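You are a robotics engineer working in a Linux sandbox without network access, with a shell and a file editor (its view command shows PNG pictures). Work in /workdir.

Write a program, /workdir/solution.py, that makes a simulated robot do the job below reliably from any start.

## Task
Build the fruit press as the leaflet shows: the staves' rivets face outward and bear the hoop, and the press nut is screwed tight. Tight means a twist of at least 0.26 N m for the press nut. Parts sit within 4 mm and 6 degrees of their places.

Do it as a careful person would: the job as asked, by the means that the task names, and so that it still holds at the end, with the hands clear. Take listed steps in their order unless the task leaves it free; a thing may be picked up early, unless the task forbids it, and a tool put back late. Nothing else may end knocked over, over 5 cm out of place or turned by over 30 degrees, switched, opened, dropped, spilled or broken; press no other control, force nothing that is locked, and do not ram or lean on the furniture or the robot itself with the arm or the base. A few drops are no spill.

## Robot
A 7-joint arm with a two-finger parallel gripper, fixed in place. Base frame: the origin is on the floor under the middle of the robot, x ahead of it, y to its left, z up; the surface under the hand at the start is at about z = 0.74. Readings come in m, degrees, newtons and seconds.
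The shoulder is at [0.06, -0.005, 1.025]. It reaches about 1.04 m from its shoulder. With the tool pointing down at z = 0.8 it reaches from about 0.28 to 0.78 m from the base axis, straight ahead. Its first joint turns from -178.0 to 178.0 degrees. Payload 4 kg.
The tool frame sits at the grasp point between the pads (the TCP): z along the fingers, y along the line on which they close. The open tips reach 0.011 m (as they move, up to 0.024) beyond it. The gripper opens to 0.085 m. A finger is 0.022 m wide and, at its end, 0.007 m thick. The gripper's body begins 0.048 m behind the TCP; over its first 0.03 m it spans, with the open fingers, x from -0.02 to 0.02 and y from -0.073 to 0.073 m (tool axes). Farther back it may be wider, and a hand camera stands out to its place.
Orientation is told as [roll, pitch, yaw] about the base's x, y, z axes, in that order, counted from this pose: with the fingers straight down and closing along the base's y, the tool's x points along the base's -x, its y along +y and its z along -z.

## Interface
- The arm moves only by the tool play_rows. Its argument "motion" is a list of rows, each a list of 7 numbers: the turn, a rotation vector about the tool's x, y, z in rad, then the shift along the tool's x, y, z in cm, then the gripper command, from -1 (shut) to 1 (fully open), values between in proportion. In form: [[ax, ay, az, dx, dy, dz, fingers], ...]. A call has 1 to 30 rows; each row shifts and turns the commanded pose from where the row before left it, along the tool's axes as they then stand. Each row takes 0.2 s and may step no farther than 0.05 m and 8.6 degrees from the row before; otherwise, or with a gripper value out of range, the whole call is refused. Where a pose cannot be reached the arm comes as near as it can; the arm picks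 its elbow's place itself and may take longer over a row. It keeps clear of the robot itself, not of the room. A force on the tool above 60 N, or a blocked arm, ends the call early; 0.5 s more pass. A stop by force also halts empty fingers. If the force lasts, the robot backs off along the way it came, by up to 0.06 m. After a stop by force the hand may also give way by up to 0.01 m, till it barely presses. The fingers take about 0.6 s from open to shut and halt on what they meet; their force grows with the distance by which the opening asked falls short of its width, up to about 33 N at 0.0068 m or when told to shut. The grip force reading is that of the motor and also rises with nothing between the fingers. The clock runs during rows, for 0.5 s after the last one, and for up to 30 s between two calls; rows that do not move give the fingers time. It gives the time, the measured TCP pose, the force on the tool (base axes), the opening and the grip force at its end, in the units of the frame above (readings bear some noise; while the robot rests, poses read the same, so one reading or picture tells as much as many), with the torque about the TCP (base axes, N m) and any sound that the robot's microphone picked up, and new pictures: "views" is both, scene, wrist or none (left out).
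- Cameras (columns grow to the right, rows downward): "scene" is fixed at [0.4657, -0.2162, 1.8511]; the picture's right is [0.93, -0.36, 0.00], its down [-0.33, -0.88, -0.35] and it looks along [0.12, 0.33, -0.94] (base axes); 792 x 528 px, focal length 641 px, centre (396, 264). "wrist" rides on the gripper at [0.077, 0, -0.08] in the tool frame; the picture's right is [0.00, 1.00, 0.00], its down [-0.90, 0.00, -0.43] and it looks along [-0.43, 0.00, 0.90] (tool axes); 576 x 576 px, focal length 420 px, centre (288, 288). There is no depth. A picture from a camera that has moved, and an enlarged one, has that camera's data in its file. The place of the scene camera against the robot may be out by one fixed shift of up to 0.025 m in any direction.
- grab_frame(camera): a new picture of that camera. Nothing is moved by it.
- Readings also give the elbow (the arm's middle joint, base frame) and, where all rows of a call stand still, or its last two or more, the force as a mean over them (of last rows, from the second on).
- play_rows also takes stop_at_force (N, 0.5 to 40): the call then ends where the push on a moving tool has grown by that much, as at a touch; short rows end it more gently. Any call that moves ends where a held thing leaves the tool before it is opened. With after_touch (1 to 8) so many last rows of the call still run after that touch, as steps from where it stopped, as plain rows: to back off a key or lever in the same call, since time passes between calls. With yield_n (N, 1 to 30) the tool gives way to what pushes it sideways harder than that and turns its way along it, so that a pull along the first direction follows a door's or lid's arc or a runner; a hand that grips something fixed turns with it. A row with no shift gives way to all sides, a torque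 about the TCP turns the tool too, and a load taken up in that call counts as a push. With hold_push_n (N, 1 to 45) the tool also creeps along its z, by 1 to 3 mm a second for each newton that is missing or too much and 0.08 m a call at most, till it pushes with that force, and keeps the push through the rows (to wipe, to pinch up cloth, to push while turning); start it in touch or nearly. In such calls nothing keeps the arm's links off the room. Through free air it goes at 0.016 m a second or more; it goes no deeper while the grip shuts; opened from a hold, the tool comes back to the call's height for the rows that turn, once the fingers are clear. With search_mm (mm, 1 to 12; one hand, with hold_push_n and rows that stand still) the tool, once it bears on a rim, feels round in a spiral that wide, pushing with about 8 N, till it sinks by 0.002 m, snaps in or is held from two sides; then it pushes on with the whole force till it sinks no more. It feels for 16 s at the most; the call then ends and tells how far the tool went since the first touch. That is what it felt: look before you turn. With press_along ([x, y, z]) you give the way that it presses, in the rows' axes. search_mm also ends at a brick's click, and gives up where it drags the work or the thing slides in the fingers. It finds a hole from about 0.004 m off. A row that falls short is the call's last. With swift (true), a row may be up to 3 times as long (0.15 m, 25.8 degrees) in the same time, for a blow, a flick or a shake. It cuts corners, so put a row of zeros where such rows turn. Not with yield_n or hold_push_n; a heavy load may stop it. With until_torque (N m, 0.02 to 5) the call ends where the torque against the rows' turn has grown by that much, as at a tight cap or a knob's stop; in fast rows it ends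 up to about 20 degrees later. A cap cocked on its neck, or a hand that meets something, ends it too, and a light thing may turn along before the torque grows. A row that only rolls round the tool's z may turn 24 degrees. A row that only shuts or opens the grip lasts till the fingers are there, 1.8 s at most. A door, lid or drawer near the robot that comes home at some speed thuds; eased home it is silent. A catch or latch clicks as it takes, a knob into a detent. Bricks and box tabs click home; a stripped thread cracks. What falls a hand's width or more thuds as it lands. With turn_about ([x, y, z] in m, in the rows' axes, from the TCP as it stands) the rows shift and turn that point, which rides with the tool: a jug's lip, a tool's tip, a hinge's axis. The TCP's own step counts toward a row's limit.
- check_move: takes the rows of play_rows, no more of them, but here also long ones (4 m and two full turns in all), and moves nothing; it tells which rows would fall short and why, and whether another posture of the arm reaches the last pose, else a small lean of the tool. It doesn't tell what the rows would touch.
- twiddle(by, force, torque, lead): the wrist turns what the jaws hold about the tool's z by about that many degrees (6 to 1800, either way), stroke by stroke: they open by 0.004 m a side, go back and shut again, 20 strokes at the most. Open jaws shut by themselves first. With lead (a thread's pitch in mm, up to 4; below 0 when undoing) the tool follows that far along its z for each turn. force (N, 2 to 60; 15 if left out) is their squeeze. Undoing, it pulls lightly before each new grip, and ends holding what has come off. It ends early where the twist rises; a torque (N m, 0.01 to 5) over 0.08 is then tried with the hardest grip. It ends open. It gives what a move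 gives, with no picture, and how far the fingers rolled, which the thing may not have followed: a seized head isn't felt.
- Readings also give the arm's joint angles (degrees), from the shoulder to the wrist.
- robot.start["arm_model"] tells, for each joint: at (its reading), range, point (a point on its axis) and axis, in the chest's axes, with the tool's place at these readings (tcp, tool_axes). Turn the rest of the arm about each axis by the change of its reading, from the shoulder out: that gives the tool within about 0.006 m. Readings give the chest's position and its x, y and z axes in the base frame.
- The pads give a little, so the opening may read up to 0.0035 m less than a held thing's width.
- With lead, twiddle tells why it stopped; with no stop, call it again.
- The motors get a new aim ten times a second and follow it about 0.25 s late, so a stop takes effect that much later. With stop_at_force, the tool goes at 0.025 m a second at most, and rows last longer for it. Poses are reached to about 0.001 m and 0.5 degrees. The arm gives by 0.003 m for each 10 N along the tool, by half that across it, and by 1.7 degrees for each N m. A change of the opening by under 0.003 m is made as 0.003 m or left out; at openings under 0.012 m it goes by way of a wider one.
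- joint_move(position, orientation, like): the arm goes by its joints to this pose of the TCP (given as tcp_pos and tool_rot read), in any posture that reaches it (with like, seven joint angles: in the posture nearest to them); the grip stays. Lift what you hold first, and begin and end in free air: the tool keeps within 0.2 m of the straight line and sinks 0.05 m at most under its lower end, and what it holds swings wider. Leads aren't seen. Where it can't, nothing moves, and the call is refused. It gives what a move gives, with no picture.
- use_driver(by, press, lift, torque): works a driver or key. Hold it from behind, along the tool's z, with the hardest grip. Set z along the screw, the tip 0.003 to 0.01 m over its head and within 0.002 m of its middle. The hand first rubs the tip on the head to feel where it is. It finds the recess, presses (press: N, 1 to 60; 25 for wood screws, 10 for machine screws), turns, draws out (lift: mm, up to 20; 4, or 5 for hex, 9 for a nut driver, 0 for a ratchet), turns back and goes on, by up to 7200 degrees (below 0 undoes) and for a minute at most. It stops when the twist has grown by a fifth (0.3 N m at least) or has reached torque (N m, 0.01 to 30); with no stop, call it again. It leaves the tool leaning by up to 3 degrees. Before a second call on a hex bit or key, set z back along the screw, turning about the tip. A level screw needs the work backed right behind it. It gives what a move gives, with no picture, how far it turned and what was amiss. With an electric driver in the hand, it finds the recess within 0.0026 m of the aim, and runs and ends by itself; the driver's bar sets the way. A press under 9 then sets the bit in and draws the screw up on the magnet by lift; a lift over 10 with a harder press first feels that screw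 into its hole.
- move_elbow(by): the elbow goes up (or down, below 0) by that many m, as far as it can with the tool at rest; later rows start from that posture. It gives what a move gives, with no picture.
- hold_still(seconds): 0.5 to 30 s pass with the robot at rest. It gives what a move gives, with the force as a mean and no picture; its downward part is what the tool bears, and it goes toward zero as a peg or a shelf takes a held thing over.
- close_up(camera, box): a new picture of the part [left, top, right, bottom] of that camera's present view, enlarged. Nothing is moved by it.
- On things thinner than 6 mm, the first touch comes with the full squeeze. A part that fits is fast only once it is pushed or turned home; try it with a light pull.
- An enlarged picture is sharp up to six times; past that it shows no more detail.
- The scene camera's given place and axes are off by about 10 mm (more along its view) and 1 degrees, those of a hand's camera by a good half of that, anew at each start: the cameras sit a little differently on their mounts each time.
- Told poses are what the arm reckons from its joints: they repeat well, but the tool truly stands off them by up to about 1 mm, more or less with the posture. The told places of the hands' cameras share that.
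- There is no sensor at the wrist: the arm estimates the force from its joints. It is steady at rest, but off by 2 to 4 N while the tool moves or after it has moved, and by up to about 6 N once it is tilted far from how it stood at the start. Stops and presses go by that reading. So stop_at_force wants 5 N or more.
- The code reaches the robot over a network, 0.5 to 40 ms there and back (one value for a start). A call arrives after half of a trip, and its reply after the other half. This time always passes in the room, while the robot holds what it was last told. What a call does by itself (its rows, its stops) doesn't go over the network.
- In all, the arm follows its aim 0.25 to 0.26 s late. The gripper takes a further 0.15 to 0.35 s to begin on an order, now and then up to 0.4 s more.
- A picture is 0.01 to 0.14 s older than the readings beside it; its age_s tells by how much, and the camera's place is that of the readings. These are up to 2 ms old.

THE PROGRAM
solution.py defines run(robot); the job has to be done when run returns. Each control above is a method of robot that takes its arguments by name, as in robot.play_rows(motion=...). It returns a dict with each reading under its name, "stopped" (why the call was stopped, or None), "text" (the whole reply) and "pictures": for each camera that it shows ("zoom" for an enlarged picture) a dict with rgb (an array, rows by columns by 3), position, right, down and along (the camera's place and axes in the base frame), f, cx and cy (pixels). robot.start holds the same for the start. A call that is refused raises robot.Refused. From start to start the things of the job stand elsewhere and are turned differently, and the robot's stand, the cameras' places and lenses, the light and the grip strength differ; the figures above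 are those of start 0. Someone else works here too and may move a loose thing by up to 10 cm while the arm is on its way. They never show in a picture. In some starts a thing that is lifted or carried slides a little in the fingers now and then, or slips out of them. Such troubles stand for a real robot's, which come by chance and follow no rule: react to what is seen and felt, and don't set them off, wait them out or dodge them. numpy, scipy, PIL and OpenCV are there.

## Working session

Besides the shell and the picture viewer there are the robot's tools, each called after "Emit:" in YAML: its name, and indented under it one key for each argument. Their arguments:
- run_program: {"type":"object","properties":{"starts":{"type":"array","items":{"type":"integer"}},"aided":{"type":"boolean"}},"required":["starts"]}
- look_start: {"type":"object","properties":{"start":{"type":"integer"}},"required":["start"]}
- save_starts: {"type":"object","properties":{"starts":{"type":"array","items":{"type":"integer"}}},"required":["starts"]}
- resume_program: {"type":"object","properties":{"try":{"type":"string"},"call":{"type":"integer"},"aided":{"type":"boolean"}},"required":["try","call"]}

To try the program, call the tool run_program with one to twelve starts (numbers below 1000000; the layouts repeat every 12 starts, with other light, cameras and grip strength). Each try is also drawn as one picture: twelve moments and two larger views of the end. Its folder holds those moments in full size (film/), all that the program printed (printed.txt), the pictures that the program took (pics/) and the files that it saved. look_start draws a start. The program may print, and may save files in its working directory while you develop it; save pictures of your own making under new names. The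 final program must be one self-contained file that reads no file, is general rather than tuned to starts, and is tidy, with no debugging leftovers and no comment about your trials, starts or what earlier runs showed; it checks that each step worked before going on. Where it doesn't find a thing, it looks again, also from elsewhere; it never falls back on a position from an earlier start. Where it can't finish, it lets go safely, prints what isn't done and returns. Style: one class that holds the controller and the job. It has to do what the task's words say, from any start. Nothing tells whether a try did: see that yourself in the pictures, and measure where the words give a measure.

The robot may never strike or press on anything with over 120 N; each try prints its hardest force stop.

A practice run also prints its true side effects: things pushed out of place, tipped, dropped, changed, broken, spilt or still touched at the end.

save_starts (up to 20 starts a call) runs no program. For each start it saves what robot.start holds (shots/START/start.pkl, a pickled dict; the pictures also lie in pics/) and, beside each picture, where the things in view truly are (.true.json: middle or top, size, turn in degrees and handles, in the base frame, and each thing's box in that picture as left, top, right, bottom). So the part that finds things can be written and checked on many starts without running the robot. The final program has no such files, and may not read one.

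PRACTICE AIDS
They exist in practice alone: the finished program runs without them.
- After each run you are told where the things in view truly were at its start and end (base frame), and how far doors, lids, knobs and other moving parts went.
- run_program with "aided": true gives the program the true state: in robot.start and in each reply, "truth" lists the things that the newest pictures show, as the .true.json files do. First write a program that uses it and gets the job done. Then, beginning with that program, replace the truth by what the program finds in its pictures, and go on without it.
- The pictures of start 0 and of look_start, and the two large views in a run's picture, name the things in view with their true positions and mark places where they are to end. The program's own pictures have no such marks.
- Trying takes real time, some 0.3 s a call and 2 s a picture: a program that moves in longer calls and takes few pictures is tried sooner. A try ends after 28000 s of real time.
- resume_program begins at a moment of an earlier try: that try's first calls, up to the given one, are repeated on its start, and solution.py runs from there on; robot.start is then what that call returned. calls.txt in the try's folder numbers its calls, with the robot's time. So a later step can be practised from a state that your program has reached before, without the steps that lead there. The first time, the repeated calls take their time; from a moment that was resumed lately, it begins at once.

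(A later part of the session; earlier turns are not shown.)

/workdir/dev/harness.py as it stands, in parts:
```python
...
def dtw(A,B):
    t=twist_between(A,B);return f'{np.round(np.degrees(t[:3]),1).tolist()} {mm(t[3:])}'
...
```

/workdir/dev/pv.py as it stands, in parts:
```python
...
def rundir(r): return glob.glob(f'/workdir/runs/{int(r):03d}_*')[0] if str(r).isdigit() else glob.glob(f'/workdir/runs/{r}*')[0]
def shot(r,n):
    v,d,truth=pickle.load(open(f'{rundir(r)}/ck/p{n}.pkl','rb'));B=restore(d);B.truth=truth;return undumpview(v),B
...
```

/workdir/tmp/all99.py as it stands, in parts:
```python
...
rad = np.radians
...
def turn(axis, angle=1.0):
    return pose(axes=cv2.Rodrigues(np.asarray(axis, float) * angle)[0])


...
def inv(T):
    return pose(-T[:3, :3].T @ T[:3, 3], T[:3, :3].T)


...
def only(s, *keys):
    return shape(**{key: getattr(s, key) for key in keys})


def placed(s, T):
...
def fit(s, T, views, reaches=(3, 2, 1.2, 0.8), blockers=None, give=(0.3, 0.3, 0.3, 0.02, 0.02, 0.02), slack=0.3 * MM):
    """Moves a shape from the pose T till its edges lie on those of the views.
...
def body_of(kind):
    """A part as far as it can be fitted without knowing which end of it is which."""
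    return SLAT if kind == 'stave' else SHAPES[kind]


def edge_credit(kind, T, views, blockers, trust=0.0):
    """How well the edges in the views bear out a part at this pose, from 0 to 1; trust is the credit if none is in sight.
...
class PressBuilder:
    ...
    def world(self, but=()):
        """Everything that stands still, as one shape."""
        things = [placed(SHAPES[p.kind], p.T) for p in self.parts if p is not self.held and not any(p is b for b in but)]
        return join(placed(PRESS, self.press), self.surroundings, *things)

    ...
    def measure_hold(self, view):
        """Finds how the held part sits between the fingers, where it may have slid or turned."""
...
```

```bash
cd /workdir; cat src/50_class*
```

```text
class PressBuilder:
    """Drives the arm and builds the fruit press."""

    def __init__(self, robot):
        self.robot = robot
        self.arm = arm_of(robot.start)
        self.reading = robot.start
        self.aim = self.tool
        self.fingers = 1.0
        picture = robot.start['pictures']['wrist']
        self.told_axes = self.tool[:3, :3].T @ camera_pose(picture)[:3, :3]
        self.mount = inv(self.tool) @ camera_pose(picture)
        self.press = None
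        self.surroundings = shape()
        self.parts = []
        self.held = None
        self.missing = []
        self.mishaps = []
        self.fresh_looks = 6
        self.located = self.reviewed = self.tight = False
        self.views = []
        self.grey = 0.0
        self.settled = True
        self.focal = picture['f'] / picture['cx']

    # ------------------------------------------------------------ moving

    @property
    def tool(self):
        return tool_pose(self.reading)

    @property
    def force(self):
        return np.array(self.reading['wrist_force'])

    def play(self, poses, free=True, **options):
        """Runs through the poses; returns whether all were played. In free air the aim is trimmed to the readings."""
        for i in range(0, len(poses), 30):
            batch = poses[i:i + 30]
            self.reading, self.settled = self.robot.play_rows(motion=rows_for(self.aim, batch, self.fingers), **options), False
            distance, angle = apart(batch[-1], self.tool)
            if self.reading['stopped'] or distance > 0.015 or angle > rad(3):
                self.aim = self.tool
                return False
            self.aim = batch[-1]
        if free:
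            self.aim = nudged(self.aim, 0.25 * twist_between(self.aim, self.tool))
        return True

    def glide(self, T, step=0.03, **options):
        """A straight move."""
        return self.play(between(self.aim, T, step), **options)

    def settle(self):
        if not self.settled:
            self.reading, self.settled = self.robot.hold_still(seconds=0.5), True

    def inch(self, T, step, force=None, **options):
        """A straight move that makes up for how far the arm stands off its aim; returns whether it went all the way."""
        if force:
            options['stop_at_force'] = force
        return self.play(between(self.aim, nudged(T, twist_between(self.tool, self.aim)), step), free=False, **options)

    def set_opening(self, opening):
        self.fingers = float(np.clip(2 * opening / FULL_OPENING - 1, -1, 1))

    def grip(self, opening):
        self.set_opening(opening)
        self.play([self.aim], free=False)

    def world(self, but=()):
        """Everything that stands still, as one shape."""
        things = [placed(SHAPES[p.kind], p.T) for p in self.parts if p is not self.held and not any(p is b for b in but)]
        return join(placed(PRESS, self.press), self.surroundings, *things)

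    def load(self):
        """The solids that move with the tool."""
        hand = join(hand_at(self.reading['width']), hand_at((self.fingers + 1) / 2 * FULL_OPENING))
        return join(hand, placed(only(SHAPES[self.held.kind], 'boxes', 'drums'), self.held.in_hand)) if self.held else hand

    def joints(self, T):
        """The joint angles of the arm's simple model at a pose near the present one."""
        now = rad(self.reading['joint angles'])
        options = postures(self.arm, T, rad(steps(90, 3)))
        if options is None:
            return now
        options = np.r_[options, options * (1, 1, 1, 1, 1, -1, 1) + np.pi * np.array([0, 0, 0, 0, 1, 0, 1])]
        options += np.round((now - options) / (2 * np.pi)) * 2 * np.pi
        return options[np.argmin(np.linalg.norm(options - now, axis=1))]

    def route(self, start, goal, solids, cloud):
        """Poses along a clear path between two postures, raised at the shoulder as far as needed; None if there is none."""
        first, last = forward(self.arm, start)[0], forward(self.arm, goal)[0]
        ends = [(T, clearance(solids, T, cloud, self.press)) for T in (first, last)]
        for rise, ramp in ((0, 0.3), (0.12, 0.3), (0.24, 0.25), (0.24, 0.08), (0.4, 0.25), (0.4, 0.08), (0.6, 0.12)):
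            def at(s):
                along = np.clip((s - 0.6 * (0.3 - ramp)) / (1 - 1.2 * (0.3 - ramp)), 0, 1)
                lift = rise * np.sin(np.pi / 2 * min(1, s / 0.3, (1 - s) / 0.3))
                return forward(self.arm, start + (goal - start) * along - lift * np.eye(7)[1])[0]

            poses, s, gap = [first], 0.0, ends[0][1]
            while s < 1 and len(poses) < 200:
                step = min(1 - s, 0.25)
                while True:
                    T = at(s + step)
                    excess = stride(poses[-1], T, np.clip(gap, 0.012, 0.045))
                    if excess <= 1:
                        break
                    step *= 0.93 / excess
                s, gap = s + step, clearance(solids, T, cloud, self.press)
                poses.append(T)
                if gap < min([0.028] + [g - 0.002 + 0.15 * apart(T, end)[0] for end, g in ends]):
                    break
            else:
                if s >= 1:
                    return poses[1:]
        return None

    def escapes(self, T, solids, cloud):
        """Short straight ways from a pose into open space, each as a list of poses, the handiest first."""
        here, gap = posture(self.arm, T, LEAST_SPARE)[0], clearance(solids, T, cloud, self.press)
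        ways = [(max(0.028 - gap, 0), [T])]
        for move in (0.035 * Z, -0.04 * T[:3, 2], 0.07 * Z, -0.08 * T[:3, 2], 0.12 * Z):
            poses = between(T, shift(*move) @ T, 0.018)
            gaps, there = [clearance(solids, P, cloud, self.press) for P in poses], posture(self.arm, poses[-1])[0]
            if there is not None and (here is None or effort(here, there) < 1.2) and min(gaps) > min(gap - 3 * MM, 0.012):
                ways.append((max(0.028 - gaps[-1], 0) + 0.05 * np.linalg.norm(move), [T] + poses))
        return [poses for _, poses in sorted(ways, key=lambda way: way[0])]

    def path(self, T):
        """Poses along a clear path from the present aim to T."""
        solids, cloud = self.load(), self.world().cloud
        ways = list(itertools.product(*[enumerate(self.escapes(end, solids, cloud)) for end in (self.aim, T)]))
        for (_, out), (_, back) in sorted(ways, key=lambda pair: pair[0][0] + pair[1][0])[:10]:
            poses = self.route(self.joints(out[-1]), posture(self.arm, back[-1], LEAST_SPARE)[0], solids, cloud)
            if poses:
                return out[1:] + between(out[-1], poses[0], 0.048, rad(8.5)) + poses[1:] + back[-2::-1]
        raise RuntimeError('there is no clear path')

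    def travel(self, T):
        """Goes to a pose by a clear path."""
        if posture(self.arm, T, LEAST_SPARE)[0] is None:
            raise RuntimeError('a pose is out of reach')
        for _ in range(3):
            if self.play(self.path(T)):
                return
            if self.held:
                self.check_grip()
            if self.reading['stopped']:
                raise RuntimeError('the arm was stopped: ' + str(self.reading['stopped']))
        raise RuntimeError('the arm falls short of a pose')

    def reachable(self, T, solids, cloud, margin):
        return posture(self.arm, T, LEAST_SPARE)[0] is not None and clearance(solids, T, cloud, self.press, margin + MM) >= margin

    # ------------------------------------------------------------ looking

    def snap(self, box=None):
        """A wrist picture, or an enlarged part of it."""
        self.settle()
        if box is None:
            picture = self.robot.grab_frame(camera='wrist')['pictures']['wrist']
        else:
            picture = self.robot.close_up(camera='wrist', box=box)['pictures']['zoom']
        tool = pose(self.reading['tcp_pos'], camera_pose(picture)[:3, :3] @ self.told_axes.T)
        view = make_view(picture, tool @ self.mount, placed(hand_in_view(self.reading['width']), tool), self.grey)
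        view.tool = tool
        return view

    def viewpoint(self, target, distance, azimuth, slant, roll):
        """The tool pose that shows the target, above the fingers in the picture, from this direction."""
        out = bearing(azimuth) * np.sin(slant) + Z * np.cos(slant)
        eye = frame(target + out * distance, -out, bearing(azimuth - np.pi / 2)) @ turn(Z, roll) @ turn(X, rad(-9))
        return eye @ inv(self.mount)

    def visit(self, poses):
        """Goes to each pose that can be reached, the nearest first, and yields there."""
        left = [(T, posture(self.arm, T, LEAST_SPARE)[0]) for T in poses]
        while left:
            now = rad(self.reading['joint angles'])
            T, _ = left.pop(int(np.argmin([effort(now, q) for _, q in left])))
            try:
                self.travel(T)
            except RuntimeError:
                continue
            yield T

    def choose_views(self, points, aims, distance, count, slants=(30,), blockers=None, known=(), faces=None):
        """Up to count viewpoints that, with the known views, show the points from as many sides as can be.

        faces are the directions in which the points look, if they lie on flat faces."""
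        sides = np.array([bearing(a) for a in np.arange(8) * np.pi / 4])

        def worth(eye):
            local = apply(inv(eye), points)
            u, v = (local[:, :2] / np.maximum(local[:, 2:], 1e-3) * self.focal).T
            seen = (np.abs(u) < 0.92) & (v > -0.92) & ((v < 0.15) | ((v < 0.75) & (np.abs(u) < 0.35)))
            if blockers is not None:
                seen &= ~hidden(points, eye[:3, 3], blockers)
            out = eye[:3, 3] - points
            sharp = np.minimum(distance / np.linalg.norm(out, axis=1), 1) ** 2
            if faces is not None:
                sharp *= np.clip(dot(unit(out), faces) / 0.3, 0.05, 1)
            return (seen * sharp)[:, None] * np.clip(0.25 + unit(out) @ sides.T / 0.5, 0.1, 1)

        options = []
        for aim, azimuth, slant, roll in itertools.product(aims, np.arange(10) * np.pi / 5, slants, np.arange(4) * np.pi / 2):
            T = self.viewpoint(aim, distance, azimuth, rad(slant), roll)
            q, strain = posture(self.arm, T)
            if q is not None and strain < 1.2:
                options.append((T, q, worth(T @ self.mount)))
        solids, cloud = self.load(), self.world().cloud
        have = sum((worth(view.eye) for view in known), np.zeros((len(points), 8)))
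        chosen, postures_so_far = [], [rad(self.reading['joint angles'])]
        while options and len(chosen) < count:
            gains = [(np.exp(-have) * (1 - np.exp(-w))).sum() / (1 + 0.12 * min(effort(q, p) for p in postures_so_far)) for _, q, w in options]
            for i in np.argsort(gains)[::-1]:
                T, q, w = options[i]
                options[i] = None
                if clearance(solids, T, cloud, self.press) > 0.03:
                    chosen.append(T)
                    postures_so_far.append(q)
                    have = have + w
                    break
            options = [option for option in options if option is not None]
        return chosen

    def locate_press(self):
        """Finds the press and, from several views of it, the wrist camera's true place on the hand."""
        picture = self.robot.start['pictures']['scene']
        scene = make_view(picture, camera_pose(picture))
        guesses = red_places(scene, TABLE_GUESS + 0.05) + [0.6 * bearing(a) + Z * (TABLE_GUESS + 0.05) for a in rad([0, 30, -30, 60, -60])]
        for guess in guesses:
            self.press = shift(guess[0], guess[1], TABLE_GUESS - TABLE)
            self.surroundings = unexplored(self.press)
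            for _ in self.visit(self.choose_views(self.press[None, :3, 3], [self.press[:3, 3]], 0.48, 1, (15, 25))):
                view = self.snap()
                ring, found = find_ring(view, self.press, 0.14)
                if found > 0.6 and self.measure_press(ring):
                    return True
        return False

    def measure_press(self, ring):
        self.press = pose(ring[:3, 3]) @ turn(Z, heading(ring[:3, 0]))
        self.surroundings = unexplored(self.press)
        centre, solids, cloud = self.press[:3, 3], self.load(), self.world().cloud
        back, poses = heading(-centre), []
        for azimuth, slant, roll in ((0, 40, 180), (-70, 32, 180), (70, 32, 180), (100, 32, 0), (-100, 32, 0), (180, 18, 0), (30, 30, 0)):
            options = [self.viewpoint(centre, d, back + rad(azimuth), rad(slant - less), rad(roll)) for d in (0.36, 0.41) for less in (0, 12)]
            poses += [T for T in options if self.reachable(T, solids, cloud, 0.03)][:1]
        views, rings, wide = [], [], []
        for _ in self.visit(poses):
            wide.append(self.snap())
            view = self.snap(zoom_box(wide[-1], centre, 0.115))
            ring, found = find_ring(view, self.press, 0.028)
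            if found > 0.6:
                views.append(view)
                rings.append(ring)
        if len(views) < 4:
            return False
        T, mount = rough_mount(views, rings, self.mount)
        T, mount = calibrate(RING, T, views, mount, (3, 2.5, 2, 1.5, 1.2, 1, 0.8))
        for view in wide:
            view.eye = view.tool @ mount
        turns = [T @ turn(Z, k * np.pi / 5) for k in range(10)]
        T = max(turns, key=lambda T: rate(join(RACKS, BOARD_EDGE), T, wide, np.zeros((1, 6)), 1.5 * MM)[0])
        self.press, self.mount = calibrate(PRESS, T, views + wide, mount, (1.5, 1.2, 1, 0.8, 0.7))
        self.views = wide
        return all(fit(RING, self.press, [view], (0.8,), give=[1e-5] * 6)[1] > 0.7 for view in views)

    def survey(self):
        """Takes pictures of the board and the table round it from many sides, and finds in them what is missing."""
        points = apply(self.press, [(x, y, BOARD) for x in steps(0.55, 0.05) for y in steps(0.25, 0.05) + 0.04 if x < 0.05 or (y < 0.2 and round(x / 0.05) % 2)])
        aims = apply(self.press, [(x, y, BOARD) for x in steps(0.45, 0.15) for y in (-0.1, 0.04, 0.18)])
        views, self.views = self.views, []
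        views += [self.snap() for _ in self.visit(self.choose_views(points, aims, 0.40, 22 - len(views), known=views))]
        self.grey = board_tint(views, self.press)
        for view in views:
            view.grey = self.grey
        picture = self.robot.grab_frame(camera='scene')['pictures']['scene']
        scene = make_view(picture, camera_pose(picture))
        scene.grey = board_tint([scene], self.press)
        self.surroundings = backdrop(views + [scene], self.press)
        self.take_stock(views, apply(self.press, (0, 0.06, 0)), (0.62, 0.28), 0.38)

    def look_round(self, centre, radius, count):
        """Takes pictures of a spot from several sides and brings what is known of the parts there up to date."""
        points = centre + radius * np.array([(x, y, 0) for x in steps(0.8, 0.4) for y in steps(0.8, 0.4)])
        poses = self.choose_views(points, [centre], 0.22 + radius, count, (20, 35, 50), self.world())
        self.take_stock([self.snap() for _ in self.visit(poses)], centre, (radius + 0.03, radius + 0.03), 0.48)

    def inspect(self, stave):
        """Looks at a stave's faces till it is sure where the rivet is."""
        stave.inspected, blockers = True, join(self.world([stave]), placed(SLAT, stave.T))
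        open_ways = stave.signs > stave.signs[0] - 3
        heads, faces = rivet_places(stave.T)[open_ways], np.array([stave.T @ flip for flip in FLIPS])[open_ways, :3, 1]
        for _ in self.visit(self.choose_views(heads, [stave.T[:3, 3]], 0.25, 4, (15, 30, 50), blockers, faces=faces)):
            self.confirm(stave, self.snap())
            if stave.sure:
                return

    def lacking(self):
        return {kind: count - sum(p.kind == kind for p in self.parts) for kind, count in COUNTS.items()}

    def lose(self, part):
        """Takes a part off the list of those whose places are known."""
        self.parts = [p for p in self.parts if p is not part]
        self.missing.append(part)
        self.held = None if part is self.held else self.held

    def take_stock(self, views, centre, reach, least_credit):
        """Checks the loose parts round the centre against new views, and looks in them for the parts that are lacking."""
        for part in list(self.parts):
            if not part.fitted and (np.abs(self.press[:3, :2].T @ (part.T[:3, 3] - centre)) < reach).all():
                seen = candidate(part.kind, part.T, views, self.world([part]))
                if seen.credit > 0.45 and len(seen.views) > 2:
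                    part.T, part.views = seen.T, seen.views[:6]
                elif len(showing(views, part.T[:3, 3])) > 2:
                    self.lose(part)
        hints = self.missing + [Record(kind=p.kind, T=T) for p in self.missing if p.kind == self.due() != 'stave' for T in self.seats(p.kind)]
        found = detect(views, self.press, self.world(), self.lacking(), centre, reach, hints, least_credit)
        for part in found:
            former = min([p for p in self.missing if p.kind == part.kind], key=lambda p: apart(p.T, part.T)[0], default=None)
            if former:
                self.missing = [p for p in self.missing if p is not former]
                part.moves, part.setbacks = former.moves, former.setbacks
            part.fitted, part.views = self.in_place(part), part.views[:6]
        self.parts += found
        for view in views:
            view.maps.clear()
```

```bash
cd /workdir; cat src/30_vision*; cat src/10_math*
```

```text
# ---------------------------------------------------------------- pictures

def make_view(picture, eye, hand=None, grey=0.0):
    """A picture with its camera's pose; hand holds the solids that ride along in front of the camera."""
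    light = np.log(picture['rgb'].astype(np.float32) + 20.0)
    return Record(rgb=picture['rgb'], light=cv2.GaussianBlur(light, (0, 0), 0.7), f=picture['f'], eye=eye,
                  centre=np.array([picture['cx'], picture['cy']]) - 0.5, size=np.array(picture['rgb'].shape[1::-1]),
                  hand=hand or shape(), grey=grey, maps={})


def camera_pose(picture):
    return frame(picture['position'], picture['along'], picture['right'])


def project(view, points):
    local = (np.asarray(points) - view.eye[:3, 3]) @ view.eye[:3, :3]
    depth = np.maximum(local[..., 2], 1e-3)
    return local[..., :2] / depth[..., None] * view.f + view.centre, depth


def rays(view, pixels):
    flat = (np.asarray(pixels, float) - view.centre) / view.f
    return unit(np.concatenate([flat, np.ones(flat.shape[:-1] + (1,))], -1)) @ view.eye[:3, :3].T


def on_level(view, pixels, z):
    d = rays(view, pixels)
    return view.eye[:3, 3] + d * ((z - view.eye[2, 3]) / np.minimum(d[..., 2], -1e-3))[..., None]


def within(view, pixels, margin=2):
    return ((pixels >= margin) & (pixels <= view.size - 1 - margin)).all(-1)


def zoom_box(view, point, radius):
    """The square of a picture that holds a ball of this radius round the point."""
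    pixel, depth = project(view, point)
    half = int(np.clip(radius * view.f / depth, 50, view.size.min() // 2))
    u, v = np.clip(np.round(pixel), half, view.size - half)
    return [int(u - half), int(v - half), int(u + half), int(v + half)]


def sample(image, pixels):
    flat = np.asarray(pixels, np.float32).reshape(-1, 2)
    grid = np.pad(flat, ((0, -len(flat) % 256 or 256), (0, 0))).reshape(-1, 256, 2)
    values = cv2.remap(image, grid, None, cv2.INTER_LINEAR, borderMode=cv2.BORDER_REPLICATE)
    return values.reshape((-1,) + image.shape[2:])[:len(flat)].reshape(np.shape(pixels)[:-1] + image.shape[2:])


def hidden(points, eye, solids, skin=0.5 * MM):
    """Which points have one of the solids, less its outer skin, between them and the eye."""
    out = np.zeros(len(points), bool)
    if not len(points):
        return out
    d = points - eye
    axis = unit(d.mean(0))
    cone, depth = np.arccos(np.clip(unit(d) @ axis, -1, 1)).max(), np.linalg.norm(d, axis=1).max()

    def in_line(centres, radii):
        far = np.linalg.norm(centres - eye, axis=1)
        off = np.arccos(np.clip((centres - eye) @ axis / far, -1, 1))
        return (far - radii < depth) & ((far < radii) | (off < cone + np.arcsin(np.minimum(radii / far, 1))))

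    boxes = solids.boxes[in_line(solids.boxes[:, :3], np.linalg.norm(solids.boxes[:, 12:], axis=1))]
    if len(boxes):
        axes, half = boxes[:, 3:12].reshape(-1, 3, 3), boxes[:, 12:, None] - skin
        start = axes @ (eye - boxes[:, :3])[:, :, None]
        along = axes @ d.T + 1e-12
        a, b = (-half - start) / along, (half - start) / along
        out |= (np.maximum(np.minimum(a, b).max(1), 0) < np.minimum(np.maximum(a, b).min(1), 1)).any(0)
    for drum in solids.drums[in_line(solids.drums[:, :3], np.linalg.norm(solids.drums[:, 6:], axis=1))]:
        start, z, half, radius = eye - drum[:3], drum[3:6], drum[6] - skin, drum[7] - skin
        sz, dz = start @ z, d @ z + 1e-12
        a, b, c = dot(d, d) - dz * dz + 1e-12, d @ start - sz * dz, start @ start - sz * sz - radius * radius
        root = np.sqrt(np.maximum(b * b - a * c, 0))
        t0, t1 = (-half - sz) / dz, (half - sz) / dz
        out |= np.maximum(np.maximum((-b - root) / a, np.minimum(t0, t1)), 0) < np.minimum(np.minimum((-b + root) / a, np.maximum(t0, t1)), 1)
    return out


def outline(s, eye):
    """The edge points of a shape that face the eye, their tangents, and the way to an edge's brighter side if known."""
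    p, t, n1, n2, rounding = s.wire[:, :3], s.wire[:, 3:6], s.wire[:, 6:9], s.wire[:, 9:12], s.wire[:, 12:]
    look = unit(eye - p)
    f1, f2 = dot(look, n1), dot(look, n2)
    crease = np.minimum(f1, f2) > 0.08
    side = unit(np.cross(t, look))
    side *= np.sign(dot(side, n1 + n2))[:, None]
    bulge = np.where(crease[:, None], unit(n1 + n2), side)
    higher = (n1[:, 2] - n2[:, 2]) * crease
    brighter = (n1 - n2) * (np.sign(higher) * (np.abs(higher) > 0.5))[:, None]
    keep = np.maximum(f1, f2) > 0.12
    points, tangents = [(p + rounding * bulge)[keep]], [t[keep]]
    for rod in s.rods:
        length = np.linalg.norm(rod[3:6] - rod[:3])
        axis, count = (rod[3:6] - rod[:3]) / length, max(2, int(length / (5 * MM)))
        off = eye - rod[:3] - axis * ((eye - rod[:3]) @ axis)
        if np.linalg.norm(off) > max(1.2 * rod[6], 0.2 * np.linalg.norm(eye - rod[:3])):
            near = rod[6] / np.linalg.norm(off)
            for sign in (-1, 1):
                out = unit(off) * near + sign * np.cross(axis, unit(off)) * np.sqrt(1 - near * near)
                points.append(rod[:3] + rod[6] * out + np.outer((np.arange(count) + 0.5) / count * length, axis))
                tangents.append(np.tile(axis, (count, 1)))
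    for ball in s.balls:
        axes = frame(ball[:3], eye - ball[:3], (0.3, 0.5, 0.01))[:3, :3]
        radial = np.array([axes @ bearing(a) for a in np.arange(12) * np.pi / 6])
        points.append(ball[:3] + ball[3] * radial)
        tangents.append(np.cross(axes[:, 2], radial))
    points, tangents = np.concatenate(points), np.concatenate(tangents)
    return points, tangents, np.pad(brighter[keep], ((0, len(points) - keep.sum()), (0, 0)))


def trace(s, view, blockers=None):
    """Where the visible edges of a placed shape lie in a view."""
    eye = view.eye[:3, 3]
    points, tangents, brighter = outline(s, eye)
    pixels, depth = project(view, points)
    keep = within(view, pixels, 4) & (depth > 0.03)
    keep[keep] = ~hidden(points[keep], eye, s)
    keep[keep] = ~hidden(points[keep], eye, view.hand, -2 * MM)
    if blockers is not None:
        keep[keep] = ~hidden(points[keep], eye, blockers)
    points, pixels, depth = points[keep], pixels[keep], depth[keep]
    along = unit(project(view, points + tangents[keep] * 1e-4)[0] - pixels)
    across = np.c_[-along[:, 1], along[:, 0]]
    sign = np.sign(np.round(dot(project(view, points + brighter[keep] * 1e-3)[0] - pixels, across), 6))
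    return Record(points=points, pixels=pixels, along=along, across=across, sign=sign, scale=view.f / depth)


def edge_profiles(view, t, offsets):
    """Edge strength (0 to 1) across each traced point, at offsets given in pixels."""
    span = np.clip(0.8 * MM * t.scale, 1.0, 3.0)[:, None]
    steps = np.r_[offsets[0] - 1, offsets, offsets[-1] + 1]
    centre = t.pixels[:, None] + t.across[:, None] * steps[None, :, None]
    strips = sample(view.light, np.stack([centre + (t.along * span * k)[:, None] for k in (-2, -1, 0, 1, 2)]))
    slopes = strips[:, :, 2:] - strips[:, :, :-2]
    slope = slopes.mean(0)
    grey = slope.mean(-1)
    size = np.sqrt(grey ** 2 + 4 * slope.var(-1)) - 0.5 * slopes.mean(-1).std(0)
    size = np.maximum(size, 0) * np.where(grey * t.sign[:, None] < 0, 0.4, 1.0)
    return size / (size + 0.06)


def nearest_edges(view, t, reach):
    """For each traced point: how far across it (m) the likeliest edge lies, and how clear that edge is."""
    width = max(2.5, reach * np.median(t.scale))
    offsets = np.arange(-int(width) - 2, int(width) + 3, dtype=float)
    strength = edge_profiles(view, t, offsets)
    middle = strength[:, 1:-1]
    peaks = middle * (middle >= strength[:, :-2]) * (middle > strength[:, 2:])
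    best = np.argmax(peaks * np.exp(-0.5 * (offsets[1:-1] / width) ** 2), 1)
    rows = np.arange(len(best))
    left, top, right = (strength[rows, best + k] / (1 - strength[rows, best + k]) for k in range(3))
    fine = np.clip(0.5 * (right - left) / np.maximum(2 * top - left - right, 1e-6), -0.5, 0.5)
    return (offsets[best + 1] + fine) / t.scale, peaks[rows, best]


def ways_across(view, t):
    """The directions in space in which a shift moves each traced point across its edge."""
    return np.c_[t.across, -dot(t.across, (t.pixels - view.centre) / view.f)] @ view.eye[:3, :3].T


def edge_pulls(s, view, reach, blockers=None):
    """Traced points, the world directions in which their edges were found, the distances and the edges' clearness."""
    t = trace(s, view, blockers)
    if len(t.points) < 3:
        return np.zeros((0, 3)), np.zeros((0, 3)), np.zeros(0), np.zeros(0)
    return t.points, ways_across(view, t), *nearest_edges(view, t, reach)


def robust_solve(J, misses, weights, stiffness, target, scale):
    """Least squares with a pull of each unknown toward its target; misses beyond the scale count less and less."""
    x = np.zeros(J.shape[1])
    for width in (2 * scale, scale, scale, scale):
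        w = weights / (1 + ((misses - J @ x) / width) ** 2) ** 2 / scale ** 2
        x = np.linalg.solve((J.T * w) @ J + np.diag(stiffness), J.T @ (w * misses) + stiffness * target)
    return x


def fit(s, T, views, reaches=(3, 2, 1.2, 0.8), blockers=None, give=(0.3, 0.3, 0.3, 0.02, 0.02, 0.02), slack=0.3 * MM):
    """Moves a shape from the pose T till its edges lie on those of the views.

    reaches: how far (mm) each round looks for edges; give: how freely it turns about and shifts along x, y, z;
    slack: how far each camera's place may be out. Returns the pose and the share of the edges that were found."""
    start, found = T, 0.0
    s = only(s, 'wire', 'rods', 'balls', 'boxes', 'drums')
    for reach in reaches:
        here = placed(s, T)
        pulls = [p for p in (edge_pulls(here, view, reach * MM, blockers) for view in views) if len(p[0])]
        if not pulls:
            return T, 0.0
        points, ways, misses, clear = (np.concatenate(column) for column in zip(*pulls))
        owner = np.repeat(np.arange(len(pulls)), [len(p[0]) for p in pulls])
        shifts = np.zeros((len(points), len(pulls), 3))
        shifts[np.arange(len(points)), owner] = ways
        J = np.c_[np.cross(points - T[:3, 3], ways), ways, shifts.reshape(len(points), -1)]
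        back = np.r_[rotvec(start[:3, :3] @ T[:3, :3].T), start[:3, 3] - T[:3, 3], np.zeros(3 * len(pulls))]
        stiffness = np.r_[give, [slack] * 3 * len(pulls)] ** -2.0
        x = robust_solve(J, misses, clear ** 2, stiffness, back, 0.5 * reach * MM)
        T = nudged(T, x[:6])
        found = np.mean(np.minimum(clear / 0.5, 1) * np.exp(-0.5 * ((misses - J @ x) / (0.6 * MM)) ** 2))
    return T, found

import functools
import heapq
import itertools
from types import SimpleNamespace as Record

import cv2
import numpy as np
from scipy.spatial import cKDTree
from scipy.spatial.transform import Rotation

MM = 0.001
X, Y, Z = np.eye(3)
rad = np.radians


# ---------------------------------------------------------------- poses (4 x 4 matrices)

def unit(v):
    v = np.asarray(v, float)
    return v / np.maximum(np.linalg.norm(v, axis=-1, keepdims=True), 1e-12)


def pose(at=(0, 0, 0), axes=None):
    T = np.eye(4)
    T[:3, 3] = at
    if axes is not None:
        T[:3, :3] = axes
    return T


def shift(x=0.0, y=0.0, z=0.0):
    return pose((x, y, z))


def turn(axis, angle=1.0):
    return pose(axes=cv2.Rodrigues(np.asarray(axis, float) * angle)[0])


def frame(at, z, x):
    """The pose with this z axis whose x axis is as near to x as can be."""
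    z = unit(z)
    y = unit(np.cross(z, x))
    return pose(at, np.column_stack([np.cross(y, z), y, z]))


def inv(T):
    return pose(-T[:3, :3].T @ T[:3, 3], T[:3, :3].T)


def apply(T, points):
    return np.asarray(points) @ T[:3, :3].T + T[:3, 3]


def rotvec(R):
    return Rotation.from_matrix(R[:3, :3]).as_rotvec()


def nudged(T, twist):
    """T turned about its own origin by twist[:3] and shifted by twist[3:], both in the outer frame."""
    return pose(T[:3, 3] + twist[3:], turn(twist[:3])[:3, :3] @ T[:3, :3])


def apart(A, B):
    """Distance and angle between two poses."""
    return np.linalg.norm(A[:3, 3] - B[:3, 3]), np.linalg.norm(rotvec(A[:3, :3].T @ B[:3, :3]))


def heading(v):
    return np.arctan2(v[1], v[0])


def bearing(angle):
    return np.array([np.cos(angle), np.sin(angle), 0.0])


def lean(v):
    """Angle between a unit vector and the upward vertical."""
    return np.arccos(np.clip(v[2], -1, 1))


def dot(a, b):
    return np.einsum('...i,...i->...', a, b)
```

```bash
cd /workdir; cat dev/harness.py dev/t2.py dev/k6.py dev/k5.py dev/sum.sh dev/seg.sh dev/res.sh; ls runs/024_start32; ls runs/024_start32/ck | head -5; du -sh runs/* | tail -20
```

```text
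import fcntl,ctypes,resource,time,pickle,traceback,os
def dumpview(v): return dict(rgb=v.rgb,f=v.f,centre=v.centre,eye=v.eye,tool=getattr(v,'tool',None),hand=vars(v.hand),grey=v.grey)
def undumpview(v):
    w=make_view(dict(rgb=v['rgb'],f=v['f'],cx=v['centre'][0]+.5,cy=v['centre'][1]+.5),v['eye'],Record(**v['hand']),v['grey']);w.tool=v['tool'];return w
class Spy:
    def __init__(s,robot,n=0): s.robot=robot;s.start=robot.start;s.Refused=robot.Refused;s.n=n;s.pics=0;s.truth=[]
    def __getattr__(s,name):
        def f(**k):
            t0=time.time();r=getattr(s.robot,name)(**k);s.n+=1;SPENT[name]=SPENT.get(name,0)+time.time()-t0
            if r.get('truth'): s.truth=r['truth']
            if r.get('pictures'): s.pics+=1
            if name=='hold_still' and abs(r['moment'][2])>.4: LOG('   hold Mz',r['moment'][2])
            if name=='play_rows':
                LOG(f"   #{s.n} r{len(k['motion'])} {' '.join(f'{a[:6]}={b}' for a,b in k.items() if a!='motion')} t{r['clock']} F{r['wrist_force']} Mz{r['moment'][2]} w{r['width']*1000:.1f} z{r['tcp_pos'][2]} {(r['stopped'] or '')[:70]} {r.get('sound') or ''}")
            return r
        return f
def LOG(*a):
    with open('log.txt','a') as f: print(*a,file=f)
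def mm(v): return np.round(np.asarray(v)*1000,1).tolist()
def dtw(A,B):
    t=twist_between(A,B);return f'{np.round(np.degrees(t[:3]),1).tolist()} {mm(t[3:])}'
class Dev(PressBuilder):
    def light_state(s):
        d={k:v for k,v in vars(s).items() if k not in('robot','views','reading')}
        d['reading']={k:v for k,v in s.reading.items() if k not in('pictures','truth')}
        d['parts']=[Record(**{**vars(p),'views':[],'is_held':p is s.held}) for p in s.parts];d['missing']=[Record(**{**vars(p),'views':[]}) for p in s.missing];d['held']=None
        d['surroundings']=shape(cloud=s.surroundings.cloud.astype(np.float32))
        return d
    def checkpoint(s,tag=''):
        d=s.light_state();os.makedirs('ck',exist_ok=True)
        for p,q in zip(s.parts,d['parts']):
            for v in p.views[:6]:
                if not hasattr(v,'file'):
                    v.file=os.path.abspath(f'ck/v{s.robot.n}_{id(v)}.pkl');pickle.dump(dumpview(v),open(v.file,'wb'))
                q.views.append(v.file)
        d['n']=s.robot.n;pickle.dump(d,open(f'ck/{s.robot.n}.pkl','wb'));LOG(f'CHECKPOINT {s.robot.n} {tag} clock {s.reading["clock"]} real {time.time()-T0:.0f} cpu {time.process_time():.0f} rss {resource.getrusage(0).ru_maxrss//1024} { {k[:4]:round(v) for k,v in SPENT.items()} }')
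    def snap(s,box=None):
        v=super().snap(box)
        if s.parts and KEEP:
            os.makedirs('ck',exist_ok=True);d=s.light_state();d['surroundings']=shape();pickle.dump((dumpview(v),d,s.robot.truth),open(f'ck/p{s.robot.n}.pkl','wb'))
        return v
    def confirm(s,part,view,*a):
        T=part.T
        try: super().confirm(part,view,*a)
        finally: LOG(f'  p{s.robot.n} confirm {part.kind} credit {part.credit:.2f} {dtw(T,part.T)}',part.signs.round(1) if part.kind=='stave' else '')
    def measure_hold(s,view):
        T=s.held.in_hand;super().measure_hold(view);LOG(f'  p{s.robot.n} hold credit {s.held.credit:.2f} {dtw(T,s.held.in_hand)}')
    def sight(s,site,view):
        T=super().sight(site,view);LOG(f'  p{s.robot.n} sight {mm(T[:3,3]-site.T[:3,3])}');return T
    def bring(s,T,height,step,force=None):
        h=super().bring(T,height,step,force);LOG(f'  bring {height*1000:.1f} -> {dtw(T,s.held.T)}');return h
    def take_stock(s,views,centre,reach,least):
        n=[p for p in s.parts];os.makedirs('ck',exist_ok=True)
        for v in views:
            v.file=os.path.abspath(f'ck/v{s.robot.n}_{id(v)}.pkl');pickle.dump(dumpview(v),open(v.file,'wb'))
        pickle.dump(([v.file for v in views],centre,reach,s.light_state()),open(f'ck/s{s.robot.n}.pkl','wb'))
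        with open('/tmp/stock.lock','w') as lock:
            fcntl.flock(lock,fcntl.LOCK_EX);super().take_stock(views,centre,reach,least);ctypes.CDLL('libc.so.6').malloc_trim(0)
        LOG(f'  stock s{s.robot.n} {len(views)} views; new',[(p.kind[:5],round(float(p.credit),2),np.round(1000*apply(inv(s.press),p.T[:3,3])).astype(int).tolist(),int(p.sure),int(p.fitted)) for p in s.parts if not any(p is q for q in n)],'lacking',{k:v for k,v in s.lacking().items() if v})
    def make(s,m):
        if m.way=='push': t=f"push {mm(m.slide@s.press[:3,:3])} l{np.degrees(lean(-(m.part.T@m.grasp)[:3,2])):.0f}"
        else:
            a,b=m.part.T@m.grasp,m.target.T@m.grasp
            t=f"{m.part.kind}>{m.target.name} {m.way} c{m.cost:.1f} w{m.width*1000:.0f} g{m.gap*1000:.0f} l{np.degrees(lean(-a[:3,2])):.0f}/{np.degrees(lean(-b[:3,2])):.0f} sure {m.part.sure} to {mm(apply(inv(s.press),m.target.T[:3,3]))}"
        s.checkpoint();LOG('MOVE',t,'from',mm(apply(inv(s.press),m.part.T[:3,3])))
        super().make(m)
    def advance(s):
        try: return super().advance()
        except Exception as e:
            LOG('TROUBLE',s.robot.n,repr(e))
            if not isinstance(e,(RuntimeError,s.robot.Refused)): LOG(traceback.format_exc())
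            raise
    def screw(s,n): s.checkpoint();LOG('SCREW',mm(n.T[2,3]-s.press[2,3]));super().screw(n)
    def search(s,p): s.checkpoint();LOG('SEARCH',p.kind,p.searches,mm(apply(inv(s.press),p.T[:3,3])));super().search(p)
    def inspect(s,p): s.checkpoint();LOG('INSPECT',p.signs.round(1),mm(apply(inv(s.press),p.T[:3,3])));super().inspect(p)
    def review(s):
        s.checkpoint();P=[p for p in s.parts if p.fitted];super().review()
        LOG('REVIEW',[(p.kind[:2],round(float(p.credit),2),int(p.fitted),round(float(p.signs[0]-p.signs[1:].max()),1))+min([(round(1000*float(apart(p.T,T)[0]),1),round(float(np.degrees(min(apart(p.T,T@R)[1] for R in likenesses(p.kind,120)))),1)) for T in seats_of(p.kind,s.press)]) for p in P])
    def refuge(s): s.checkpoint();r=super().refuge();LOG('REFUGE',r.name,mm(apply(inv(s.press),r.T[:3,3])));return r
    def next_move(s,parts,*a):
        t=time.process_time();m=super().next_move(parts,*a)
        if not m: s.checkpoint();LOG('NOMOVE',[p.kind for p in parts],round(time.process_time()-t))
        return m
def restore(d,robot=None):
    B=Dev.__new__(Dev);B.__dict__.update(d);B.views=[];B.robot=robot;B.surroundings=shape(cloud=B.surroundings.cloud.astype(float))
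    cache={}
    for p in B.parts:
        for f in p.views:
            if f not in cache: cache[f]=undumpview(pickle.load(open(f,'rb')));cache[f].file=f
        p.views=[cache[f] for f in p.views]
        if p.is_held: B.held=p
    return B
def begin(robot,path=None):
    if path is None: return Dev(Spy(robot))
    d=pickle.load(open(path,'rb'));return restore(d,Spy(robot,d['n']))
SPENT={};T0=time.time();KEEP=True
def run(robot):
    B=begin(robot);B.build();B.checkpoint('end')
from pv import *
ims=[]
for n in sys.argv[2:]:
    v,B=shot(sys.argv[1],n);H=placed(SHAPES[B.held.kind],v.tool@B.held.in_hand)
    im=overlay(v,[placed(PRESS,B.press),H],4.0,join(B.world(),H));ims.append(im[1000:1900,700:1600])
    T=v.tool@B.held.in_hand
    print(n,mm(apply(inv(B.press),T[:3,3])),mm(apply(T,(0,.003,0))),np.degrees(heading(T[:3,0])).round(1),[{k:v for k,v in t.items() if k!='box'} for t in B.truth if 'stave' in str(t)][:3])
mont(ims,'/workdir/tmp/pv.png',2)
from k4 import *
B=state(sys.argv[1]);part=[p for p in B.parts if p.kind==B.due() and not p.fitted][0]
cloud=B.world([part]).cloud
print('gaps',[round(1000*gap_between('stave',part.T,s),1) for s in B.things_near(part,.35)],'wayout',way_out('stave',part.T,B.things_near(part,.22)),len(B.mishaps))
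for way,offset,far,afters in B.pushes(part):
    site=B.site(part.kind,part.T,cloud,'push',lifts=[way*(far+RUN_UP)])
    res=[B.try_access(site,tool,0.0) for tool in pushing_poses(part.kind,part.T,afters[1],way,offset)]
    ok=[(round(r[1]*1000,1),round(r[2],1)) for r in res if r]
    print((way@B.press[:3,:3]).round(2),offset,round(far*1000),len(ok),sorted(ok)[::-1][:3])
grep -E 'REVIEW|MOVE|TROUBLE|SEARCH|INSPECT|REFUGE|NOMOVE|stock|end|Traceback' /workdir/runs/$1/log.txt | cut -c1-${2:-170} | uniq -c | sed 's/^ *1 //' 
# seg.sh RUN FROM TO : log between two call numbers
awk -v a=$2 -v b=$3 '{ if (match($0,/^ *[#p]([0-9]+)/)) {s=substr($0,RSTART,RLENGTH); gsub(/[^0-9]/,"",s); n=s+0} if ($1=="CHECKPOINT") n=$2; if (n>=a && n<=b) print }' /workdir/runs/$1/log.txt | cut -c1-${4:-150}
# res.sh RUN CALL [STEPS] [python to run first] : build a dev solution that resumes from a checkpoint
cd /workdir; d=$(ls -d runs/$1*); 
cat > tmp/t_res.py <<EOT
MOST_STEPS=${3:-110}
def run(robot):
    B=begin(robot,'/workdir/$d/ck/$2.pkl')
    $4
    B.build();B.checkpoint('end')
EOT
python3 dev/build.py 99 dev/harness.py tmp/t_res.py; echo $d
calls.txt
ck
film
film.png
log.txt
pics
printed.txt
solution.py
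1018.pkl
1043.pkl
1068.pkl
107.pkl
1094.pkl
248K	runs/021_start2
332K	runs/021_start3
224K	runs/021_start7
9.0M	runs/022_start12
167M	runs/022_start13
234M	runs/022_start16
8.5M	runs/022_start18
261M	runs/022_start22
8.4M	runs/022_start23
529M	runs/023_start24
502M	runs/023_start25
109M	runs/023_start28
92M	runs/023_start30
98M	runs/023_start34
536M	runs/023_start35
595M	runs/024_start29
347M	runs/024_start32
426M	runs/024_start33
337M	runs/024_start36
317M	runs/024_start47
```

```bash
cd /workdir; cat dev/pv.py dev/p1.py; sh dev/seg.sh 024_start32 176 260 170 | head -70
```

```text
from lib import *
load('99');exec(open('/workdir/dev/harness.py').read());LOG=lambda *a:None
import glob
def rundir(r): return glob.glob(f'/workdir/runs/{int(r):03d}_*')[0] if str(r).isdigit() else glob.glob(f'/workdir/runs/{r}*')[0]
def shot(r,n):
    v,d,truth=pickle.load(open(f'{rundir(r)}/ck/p{n}.pkl','rb'));B=restore(d);B.truth=truth;return undumpview(v),B
def overlay(v,shapes,k=1.0,blockers=None):
    im=cv2.resize(v.rgb,None,fx=k,fy=k,interpolation=cv2.INTER_CUBIC)
    for j,s in enumerate(shapes):
        if not len(s.wire):continue
        t=trace(s,v,blockers)
        for p in t.pixels: cv2.circle(im,tuple(int((x+.5)*k*16-8) for x in p),14,[(0,255,0),(0,128,255),(255,0,255),(255,255,0)][j%4],-1,cv2.LINE_AA,4)
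    return im
if __name__=='__main__':
    ims=[]
    for n in sys.argv[2:]:
        v,B=shot(sys.argv[1],n)
        H=placed(SHAPES[B.held.kind],v.tool@B.held.in_hand) if B.held else shape()
        im=overlay(v,[join(*[placed(SHAPES[p.kind],p.T) for p in B.parts if p is not B.held]),placed(PRESS,B.press),H],1.0,join(B.world(),H));cv2.putText(im,n,(5,20),0,.7,(255,255,255),2);ims.append(im)
    mont(ims,'/workdir/tmp/pv.png',min(3,len(ims)))
from lib import *
load('99')
def offline(s):
    d=pickle.load(open(f'/workdir/data/s{s}.pkl','rb'))
    B=PressBuilder(Record(start=pickle.load(open(f'/workdir/shots/{s}/start.pkl','rb'))))
    B.press,B.mount=d['press'],d['mount'];B.surroundings=shape(cloud=pickle.load(open(f'/workdir/data/b{s}.pkl','rb')))
    B.parts=[Record(**p) for p in pickle.load(open(f'/workdir/data/f{s}.pkl','rb'))]
    return B
def tell(B,m):
    if m.way=='push': return f"push {np.round(m.slide@B.press[:3,:3]*1000)} l{np.degrees(lean(-(m.part.T@m.grasp)[:3,2])):.0f}"
    a,b=m.part.T@m.grasp,m.target.T@m.grasp
    return f"{m.part.kind[:5]}>{m.target.name}{'' if m.way=='firm' else ' ROUGH'} c{m.cost:.1f} w{m.width*1000:.0f} g{m.gap*1000:.0f} l{np.degrees(lean(-a[:3,2])):.0f}/{np.degrees(lean(-b[:3,2])):.0f}"+('S' if m.source.lifts[0][2]<.99*np.linalg.norm(m.source.lifts[0]) else '')
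if __name__=='__main__':
  for s in map(int,sys.argv[1:]):
    B=offline(s);out=[];n=0;t0=time.time()
    for kind in COUNTS:
        for _ in range(45):
            todo=[p for p in B.parts if p.kind==kind and not p.fitted]
            if not todo: break
            t=time.time();m=B.next_move(todo) or B.make_room(todo) or B.push_for(todo[0],False)
            if not m:
                out.append(f'!!!{kind} x{len(todo)} {[(i,round(float(np.hypot(*p.T[:2,3])),2)) for i,p in enumerate(B.parts) if any(p is q for q in todo)]} {time.time()-t:.0f}s')
                for p,T in zip(todo,seats_of(kind,B.press)):p.T=T;p.fitted=True
                break
            n+=1
            if m.way!='firm' or m.cost>4 or time.time()-t>9: out.append(f"#{[p is m.part for p in B.parts].index(True)} "+tell(B,m)+f' {time.time()-t:.0f}s')
            if m.way=='push': m.part.T=m.after;continue
            m.part.T=m.target.T;m.part.fitted=m.target.name=='press';m.part.sure=True
            if m.target.name=='flat':
                T=m.part.T
                if m.way=='rough' and kind=='stave':
                    R=LYING['stave'][int(T[2,1]<0)];R=turn(Z,heading(T[:3,2])-heading(R[:3,2]))@R
                    m.part.T=pose((*T[:2,3],ground(B.press,T[:3,3])+underside(kind,R)))@R
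                else: m.part.T=shift(z=-.003)@T
    print(s,n,f'{time.time()-t0:.0f}s',' | '.join(out),flush=True)
   #176 r9  t292.0 F[0.7, -0.6, 0.8] Mz0.01 w30.4 z0.9127  
  p178 hold credit 0.75 [0.0, 0.1, 0.0] [0.4, -0.0, 0.0]
   #179 r1  t294.2 F[0.3, 0.2, 0.6] Mz0.12 w30.4 z0.9098  
  bring 44.0 -> [-0.0, -0.0, -0.1] [0.3, 0.5, 43.5]
   #180 r3 stop_a=8 t295.4 F[0.3, 0.1, 0.5] Mz0.02 w30.4 z0.8954  
  bring 29.0 -> [-0.1, 0.1, 0.0] [-0.3, 0.0, 29.1]
  p182 hold credit 0.78 [0.0, -0.1, 0.0] [0.1, -0.0, -0.0]
  p182 sight [-0.1, -0.1, 0.1]
   #183 r2 stop_a=6 t297.3 F[0.3, -0.3, 1.0] Mz0.05 w30.4 z0.8924  
  bring 26.5 -> [0.0, -0.0, 0.4] [0.2, -0.1, 26.1]
   #184 r2 stop_a=6 t298.2 F[0.6, -0.2, 0.6] Mz-0.04 w30.4 z0.8899  
  bring 24.0 -> [0.0, -0.0, -0.1] [-1.0, 0.1, 23.6]
   #185 r11 stop_a=6 t300.3 F[0.1, -0.3, 1.3] Mz0.07 w30.4 z0.8873 stopped in row 8: the force on the tool changed by as much as was aske 
  bring 13.0 -> [0.0, -0.0, -0.1] [0.2, -0.0, 21.0]
   #186 r2 stop_a=8 t301.2 F[0.3, 0.6, -1.1] Mz-0.09 w30.4 z0.8952  
  bring 29.0 -> [0.0, -0.0, -0.1] [0.0, 0.0, 28.9]
  p188 hold credit 0.80 [-0.0, 0.0, -0.0] [0.1, 0.0, 0.0]
  p188 sight [0.0, -0.2, 0.1]
   #189 r2 stop_a=6 t303.2 F[0.3, 0.5, -0.7] Mz-0.01 w30.4 z0.8936  
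  bring 26.5 -> [-0.0, 0.0, -0.1] [0.0, 0.1, 27.3]
   #190 r2 stop_a=6 t304.1 F[0.8, -0.1, -0.1] Mz-0.13 w30.4 z0.8894  
  bring 24.0 -> [-0.0, 0.0, -0.1] [0.0, 0.0, 23.1]
   #191 r11 stop_a=6 t306.1 F[0.5, -0.5, 0.4] Mz0.03 w30.4 z0.8873 stopped in row 8: the force on the tool changed by as much as was aske 
  bring 13.0 -> [-0.0, 0.0, -0.1] [0.1, 0.0, 21.0]
   #192 r2 stop_a=8 t307.0 F[1.2, -1.5, -1.1] Mz0.02 w30.4 z0.8954  
  bring 29.0 -> [-0.0, 0.0, 0.4] [0.1, 0.1, 29.1]
  p194 hold credit 0.76 [-0.0, -0.1, 0.0] [-0.0, -0.0, 0.1]
  p194 sight [-0.1, -0.1, 0.1]
   #195 r2 stop_a=6 t309.0 F[0.7, -1.6, 0.0] Mz0.11 w30.4 z0.8934  
  bring 26.5 -> [0.0, 0.1, -0.1] [-0.1, 0.5, 26.9]
   #196 r2 stop_a=6 t309.9 F[0.6, -1.0, 0.4] Mz0.13 w30.4 z0.8902  
  bring 24.0 -> [0.0, 0.1, -0.1] [-0.2, -0.7, 23.7]
   #197 r11 stop_a=6 t311.7 F[0.3, -1.1, 0.6] Mz0.07 w30.4 z0.8887 stopped in row 7: the force on the tool changed by as much as was aske 
  bring 13.0 -> [0.0, 0.1, -0.1] [-0.3, 0.3, 22.2]
   #198 r2 stop_a=8 t312.6 F[0.7, -0.7, -1.8] Mz-0.15 w30.4 z0.8952  
  bring 29.0 -> [0.0, -0.3, 0.3] [0.2, 0.2, 28.9]
  p200 hold credit 0.77 [-0.0, 0.0, -0.0] [0.0, 0.0, 0.0]
  p200 sight [0.1, -0.0, -0.0]
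   #201 r2 stop_a=6 t314.6 F[0.2, -0.7, -1.5] Mz0.06 w30.4 z0.8937  
  bring 26.5 -> [-0.1, -0.2, 0.3] [0.2, -0.3, 27.4]
   #202 r2 stop_a=6 t315.5 F[0.5, -0.7, 0.2] Mz0.02 w30.4 z0.8898  
  bring 24.0 -> [0.0, 0.3, -0.2] [-0.1, 0.3, 23.5]
   #203 r11 stop_a=6 t317.8 F[0.1, -0.6, 0.4] Mz0.04 w30.4 z0.8873 stopped in row 9: the force on the tool changed by as much as was aske 
  bring 13.0 -> [0.2, 0.2, -0.2] [-0.2, 0.9, 21.0]
   #204 r2 stop_a=8 t318.7 F[0.7, -0.9, -1.2] Mz0.02 w30.4 z0.8957  
  bring 29.0 -> [-0.3, -0.3, -0.1] [0.1, -1.0, 29.4]
  p206 hold credit 0.79 [-0.0, -0.4, 0.0] [-0.2, 0.0, -0.0]
  p206 sight [-0.1, -0.1, -0.0]
   #207 r2 stop_a=6 t320.6 F[0.4, -1.0, 0.0] Mz-0.02 w30.4 z0.8928  
  bring 26.5 -> [0.1, -0.1, 0.4] [0.1, 0.0, 26.5]
   #208 r2 stop_a=6 t321.5 F[1.0, -0.9, 0.1] Mz0.16 w30.4 z0.8905  
  bring 24.0 -> [0.1, -0.1, -0.1] [0.2, -0.5, 24.2]
   #209 r12 stop_a=6 t323.7 F[1.5, -1.2, 0.8] Mz0.06 w30.4 z0.8872 stopped in row 9: the force on the tool changed by as much as was aske 
  bring 13.0 -> [-0.2, 0.2, -0.2] [0.6, 0.5, 20.9]
   #210 r2 stop_a=8 t324.6 F[0.9, -0.9, -1.1] Mz0.0 w30.4 z0.8951  
  bring 29.0 -> [0.3, 0.1, -0.2] [-0.8, -0.7, 28.7]
  p212 hold credit 0.82 [0.0, -0.1, 0.0] [-0.0, -0.0, 0.1]
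  p212 sight [-0.0, -0.1, 0.0]
   #213 r2 stop_a=6 t326.6 F[0.8, -0.9, -0.5] Mz0.27 w30.4 z0.8932  
  bring 26.5 -> [-0.2, -0.3, 0.3] [0.5, -0.0, 26.8]
   #214 r2 stop_a=6 t327.5 F[0.9, -0.8, -0.5] Mz0.07 w30.4 z0.8909  
  bring 24.0 -> [0.3, 0.1, -0.2] [-0.5, 0.2, 24.5]
   #215 r12 stop_a=6 t329.7 F[0.4, -1.4, 0.6] Mz0.0 w30.4 z0.8869 stopped in row 8: the force on the tool changed by as much as was aske 
  bring 13.0 -> [-0.1, 0.2, -0.1] [-0.8, -0.3, 20.5]
   #216 r2 stop_a=8 t330.6 F[-0.2, -1.3, -1.2] Mz0.01 w30.4 z0.8957  
  bring 29.0 -> [-0.1, 0.1, -0.1] [0.5, 0.2, 29.3]
  p218 hold credit 0.83 [0.0, -0.0, 0.0] [-0.0, -0.0, -0.0]
  p218 sight [-0.1, -0.1, 0.1]
   #219 r3 stop_a=6 t332.8 F[1.2, -1.1, -0.5] Mz-0.05 w30.4 z0.8932  
  bring 26.5 -> [0.4, 0.1, -0.2] [0.6, 0.2, 26.7]
```

```bash
cd /workdir/dev; cat > h3.py <<'EOT'
from pv import *
import re
for run in sys.argv[1:]:
    log=open(rundir(run)+'/log.txt').read()
    ns=re.findall(r'p(\d+) sight',log)
    for n in ns:
        v,B=shot(run,n)
        if not B.held or B.held.kind!='stave': continue
        B.measure_hold(v);part=B.held;c0=part.credit
        back=inv(v.tool);own=Record(**{**vars(v),'eye':inv(part.in_hand)@B.mount,'hand':placed(v.hand,inv(part.in_hand)@back)});own.maps={}
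        blockers=placed(only(B.world(),'boxes','drums'),inv(part.in_hand)@back)
        out=[]
        for g in (0.005,0.02):
            best=None
            for a in (0,):
                T,_=fit(body_of('stave'),turn(Z,rad(a)),[own],(1.2,.8,.6),blockers,(0.002,0.002,g,0.0003,0.0003,0.0003),1e-6)
                c=edge_credit('stave',T,[own],blockers,0.7)
                out.append(f"{dtw(np.eye(4),T)} c{c:.2f}")
        ax=part.in_hand[:3,:3]
        print(run,n,f"w{B.reading['width']*1000:.1f} zax{ax[:,2].round(1)} c{c0:.2f}",*out,flush=True)
EOT
python3 h3.py 024_start32 024_start33 024_start36 | cut -c1-200
```

```text
Traceback (most recent call last):
  File "/workdir/dev/h3.py", line 9, in <module>
    B.measure_hold(v);part=B.held;c0=part.credit
    ~~~~~~~~~~~~~~^^^
  File "<string>", line 47, in measure_hold
AttributeError: 'NoneType' object has no attribute 'n'
```

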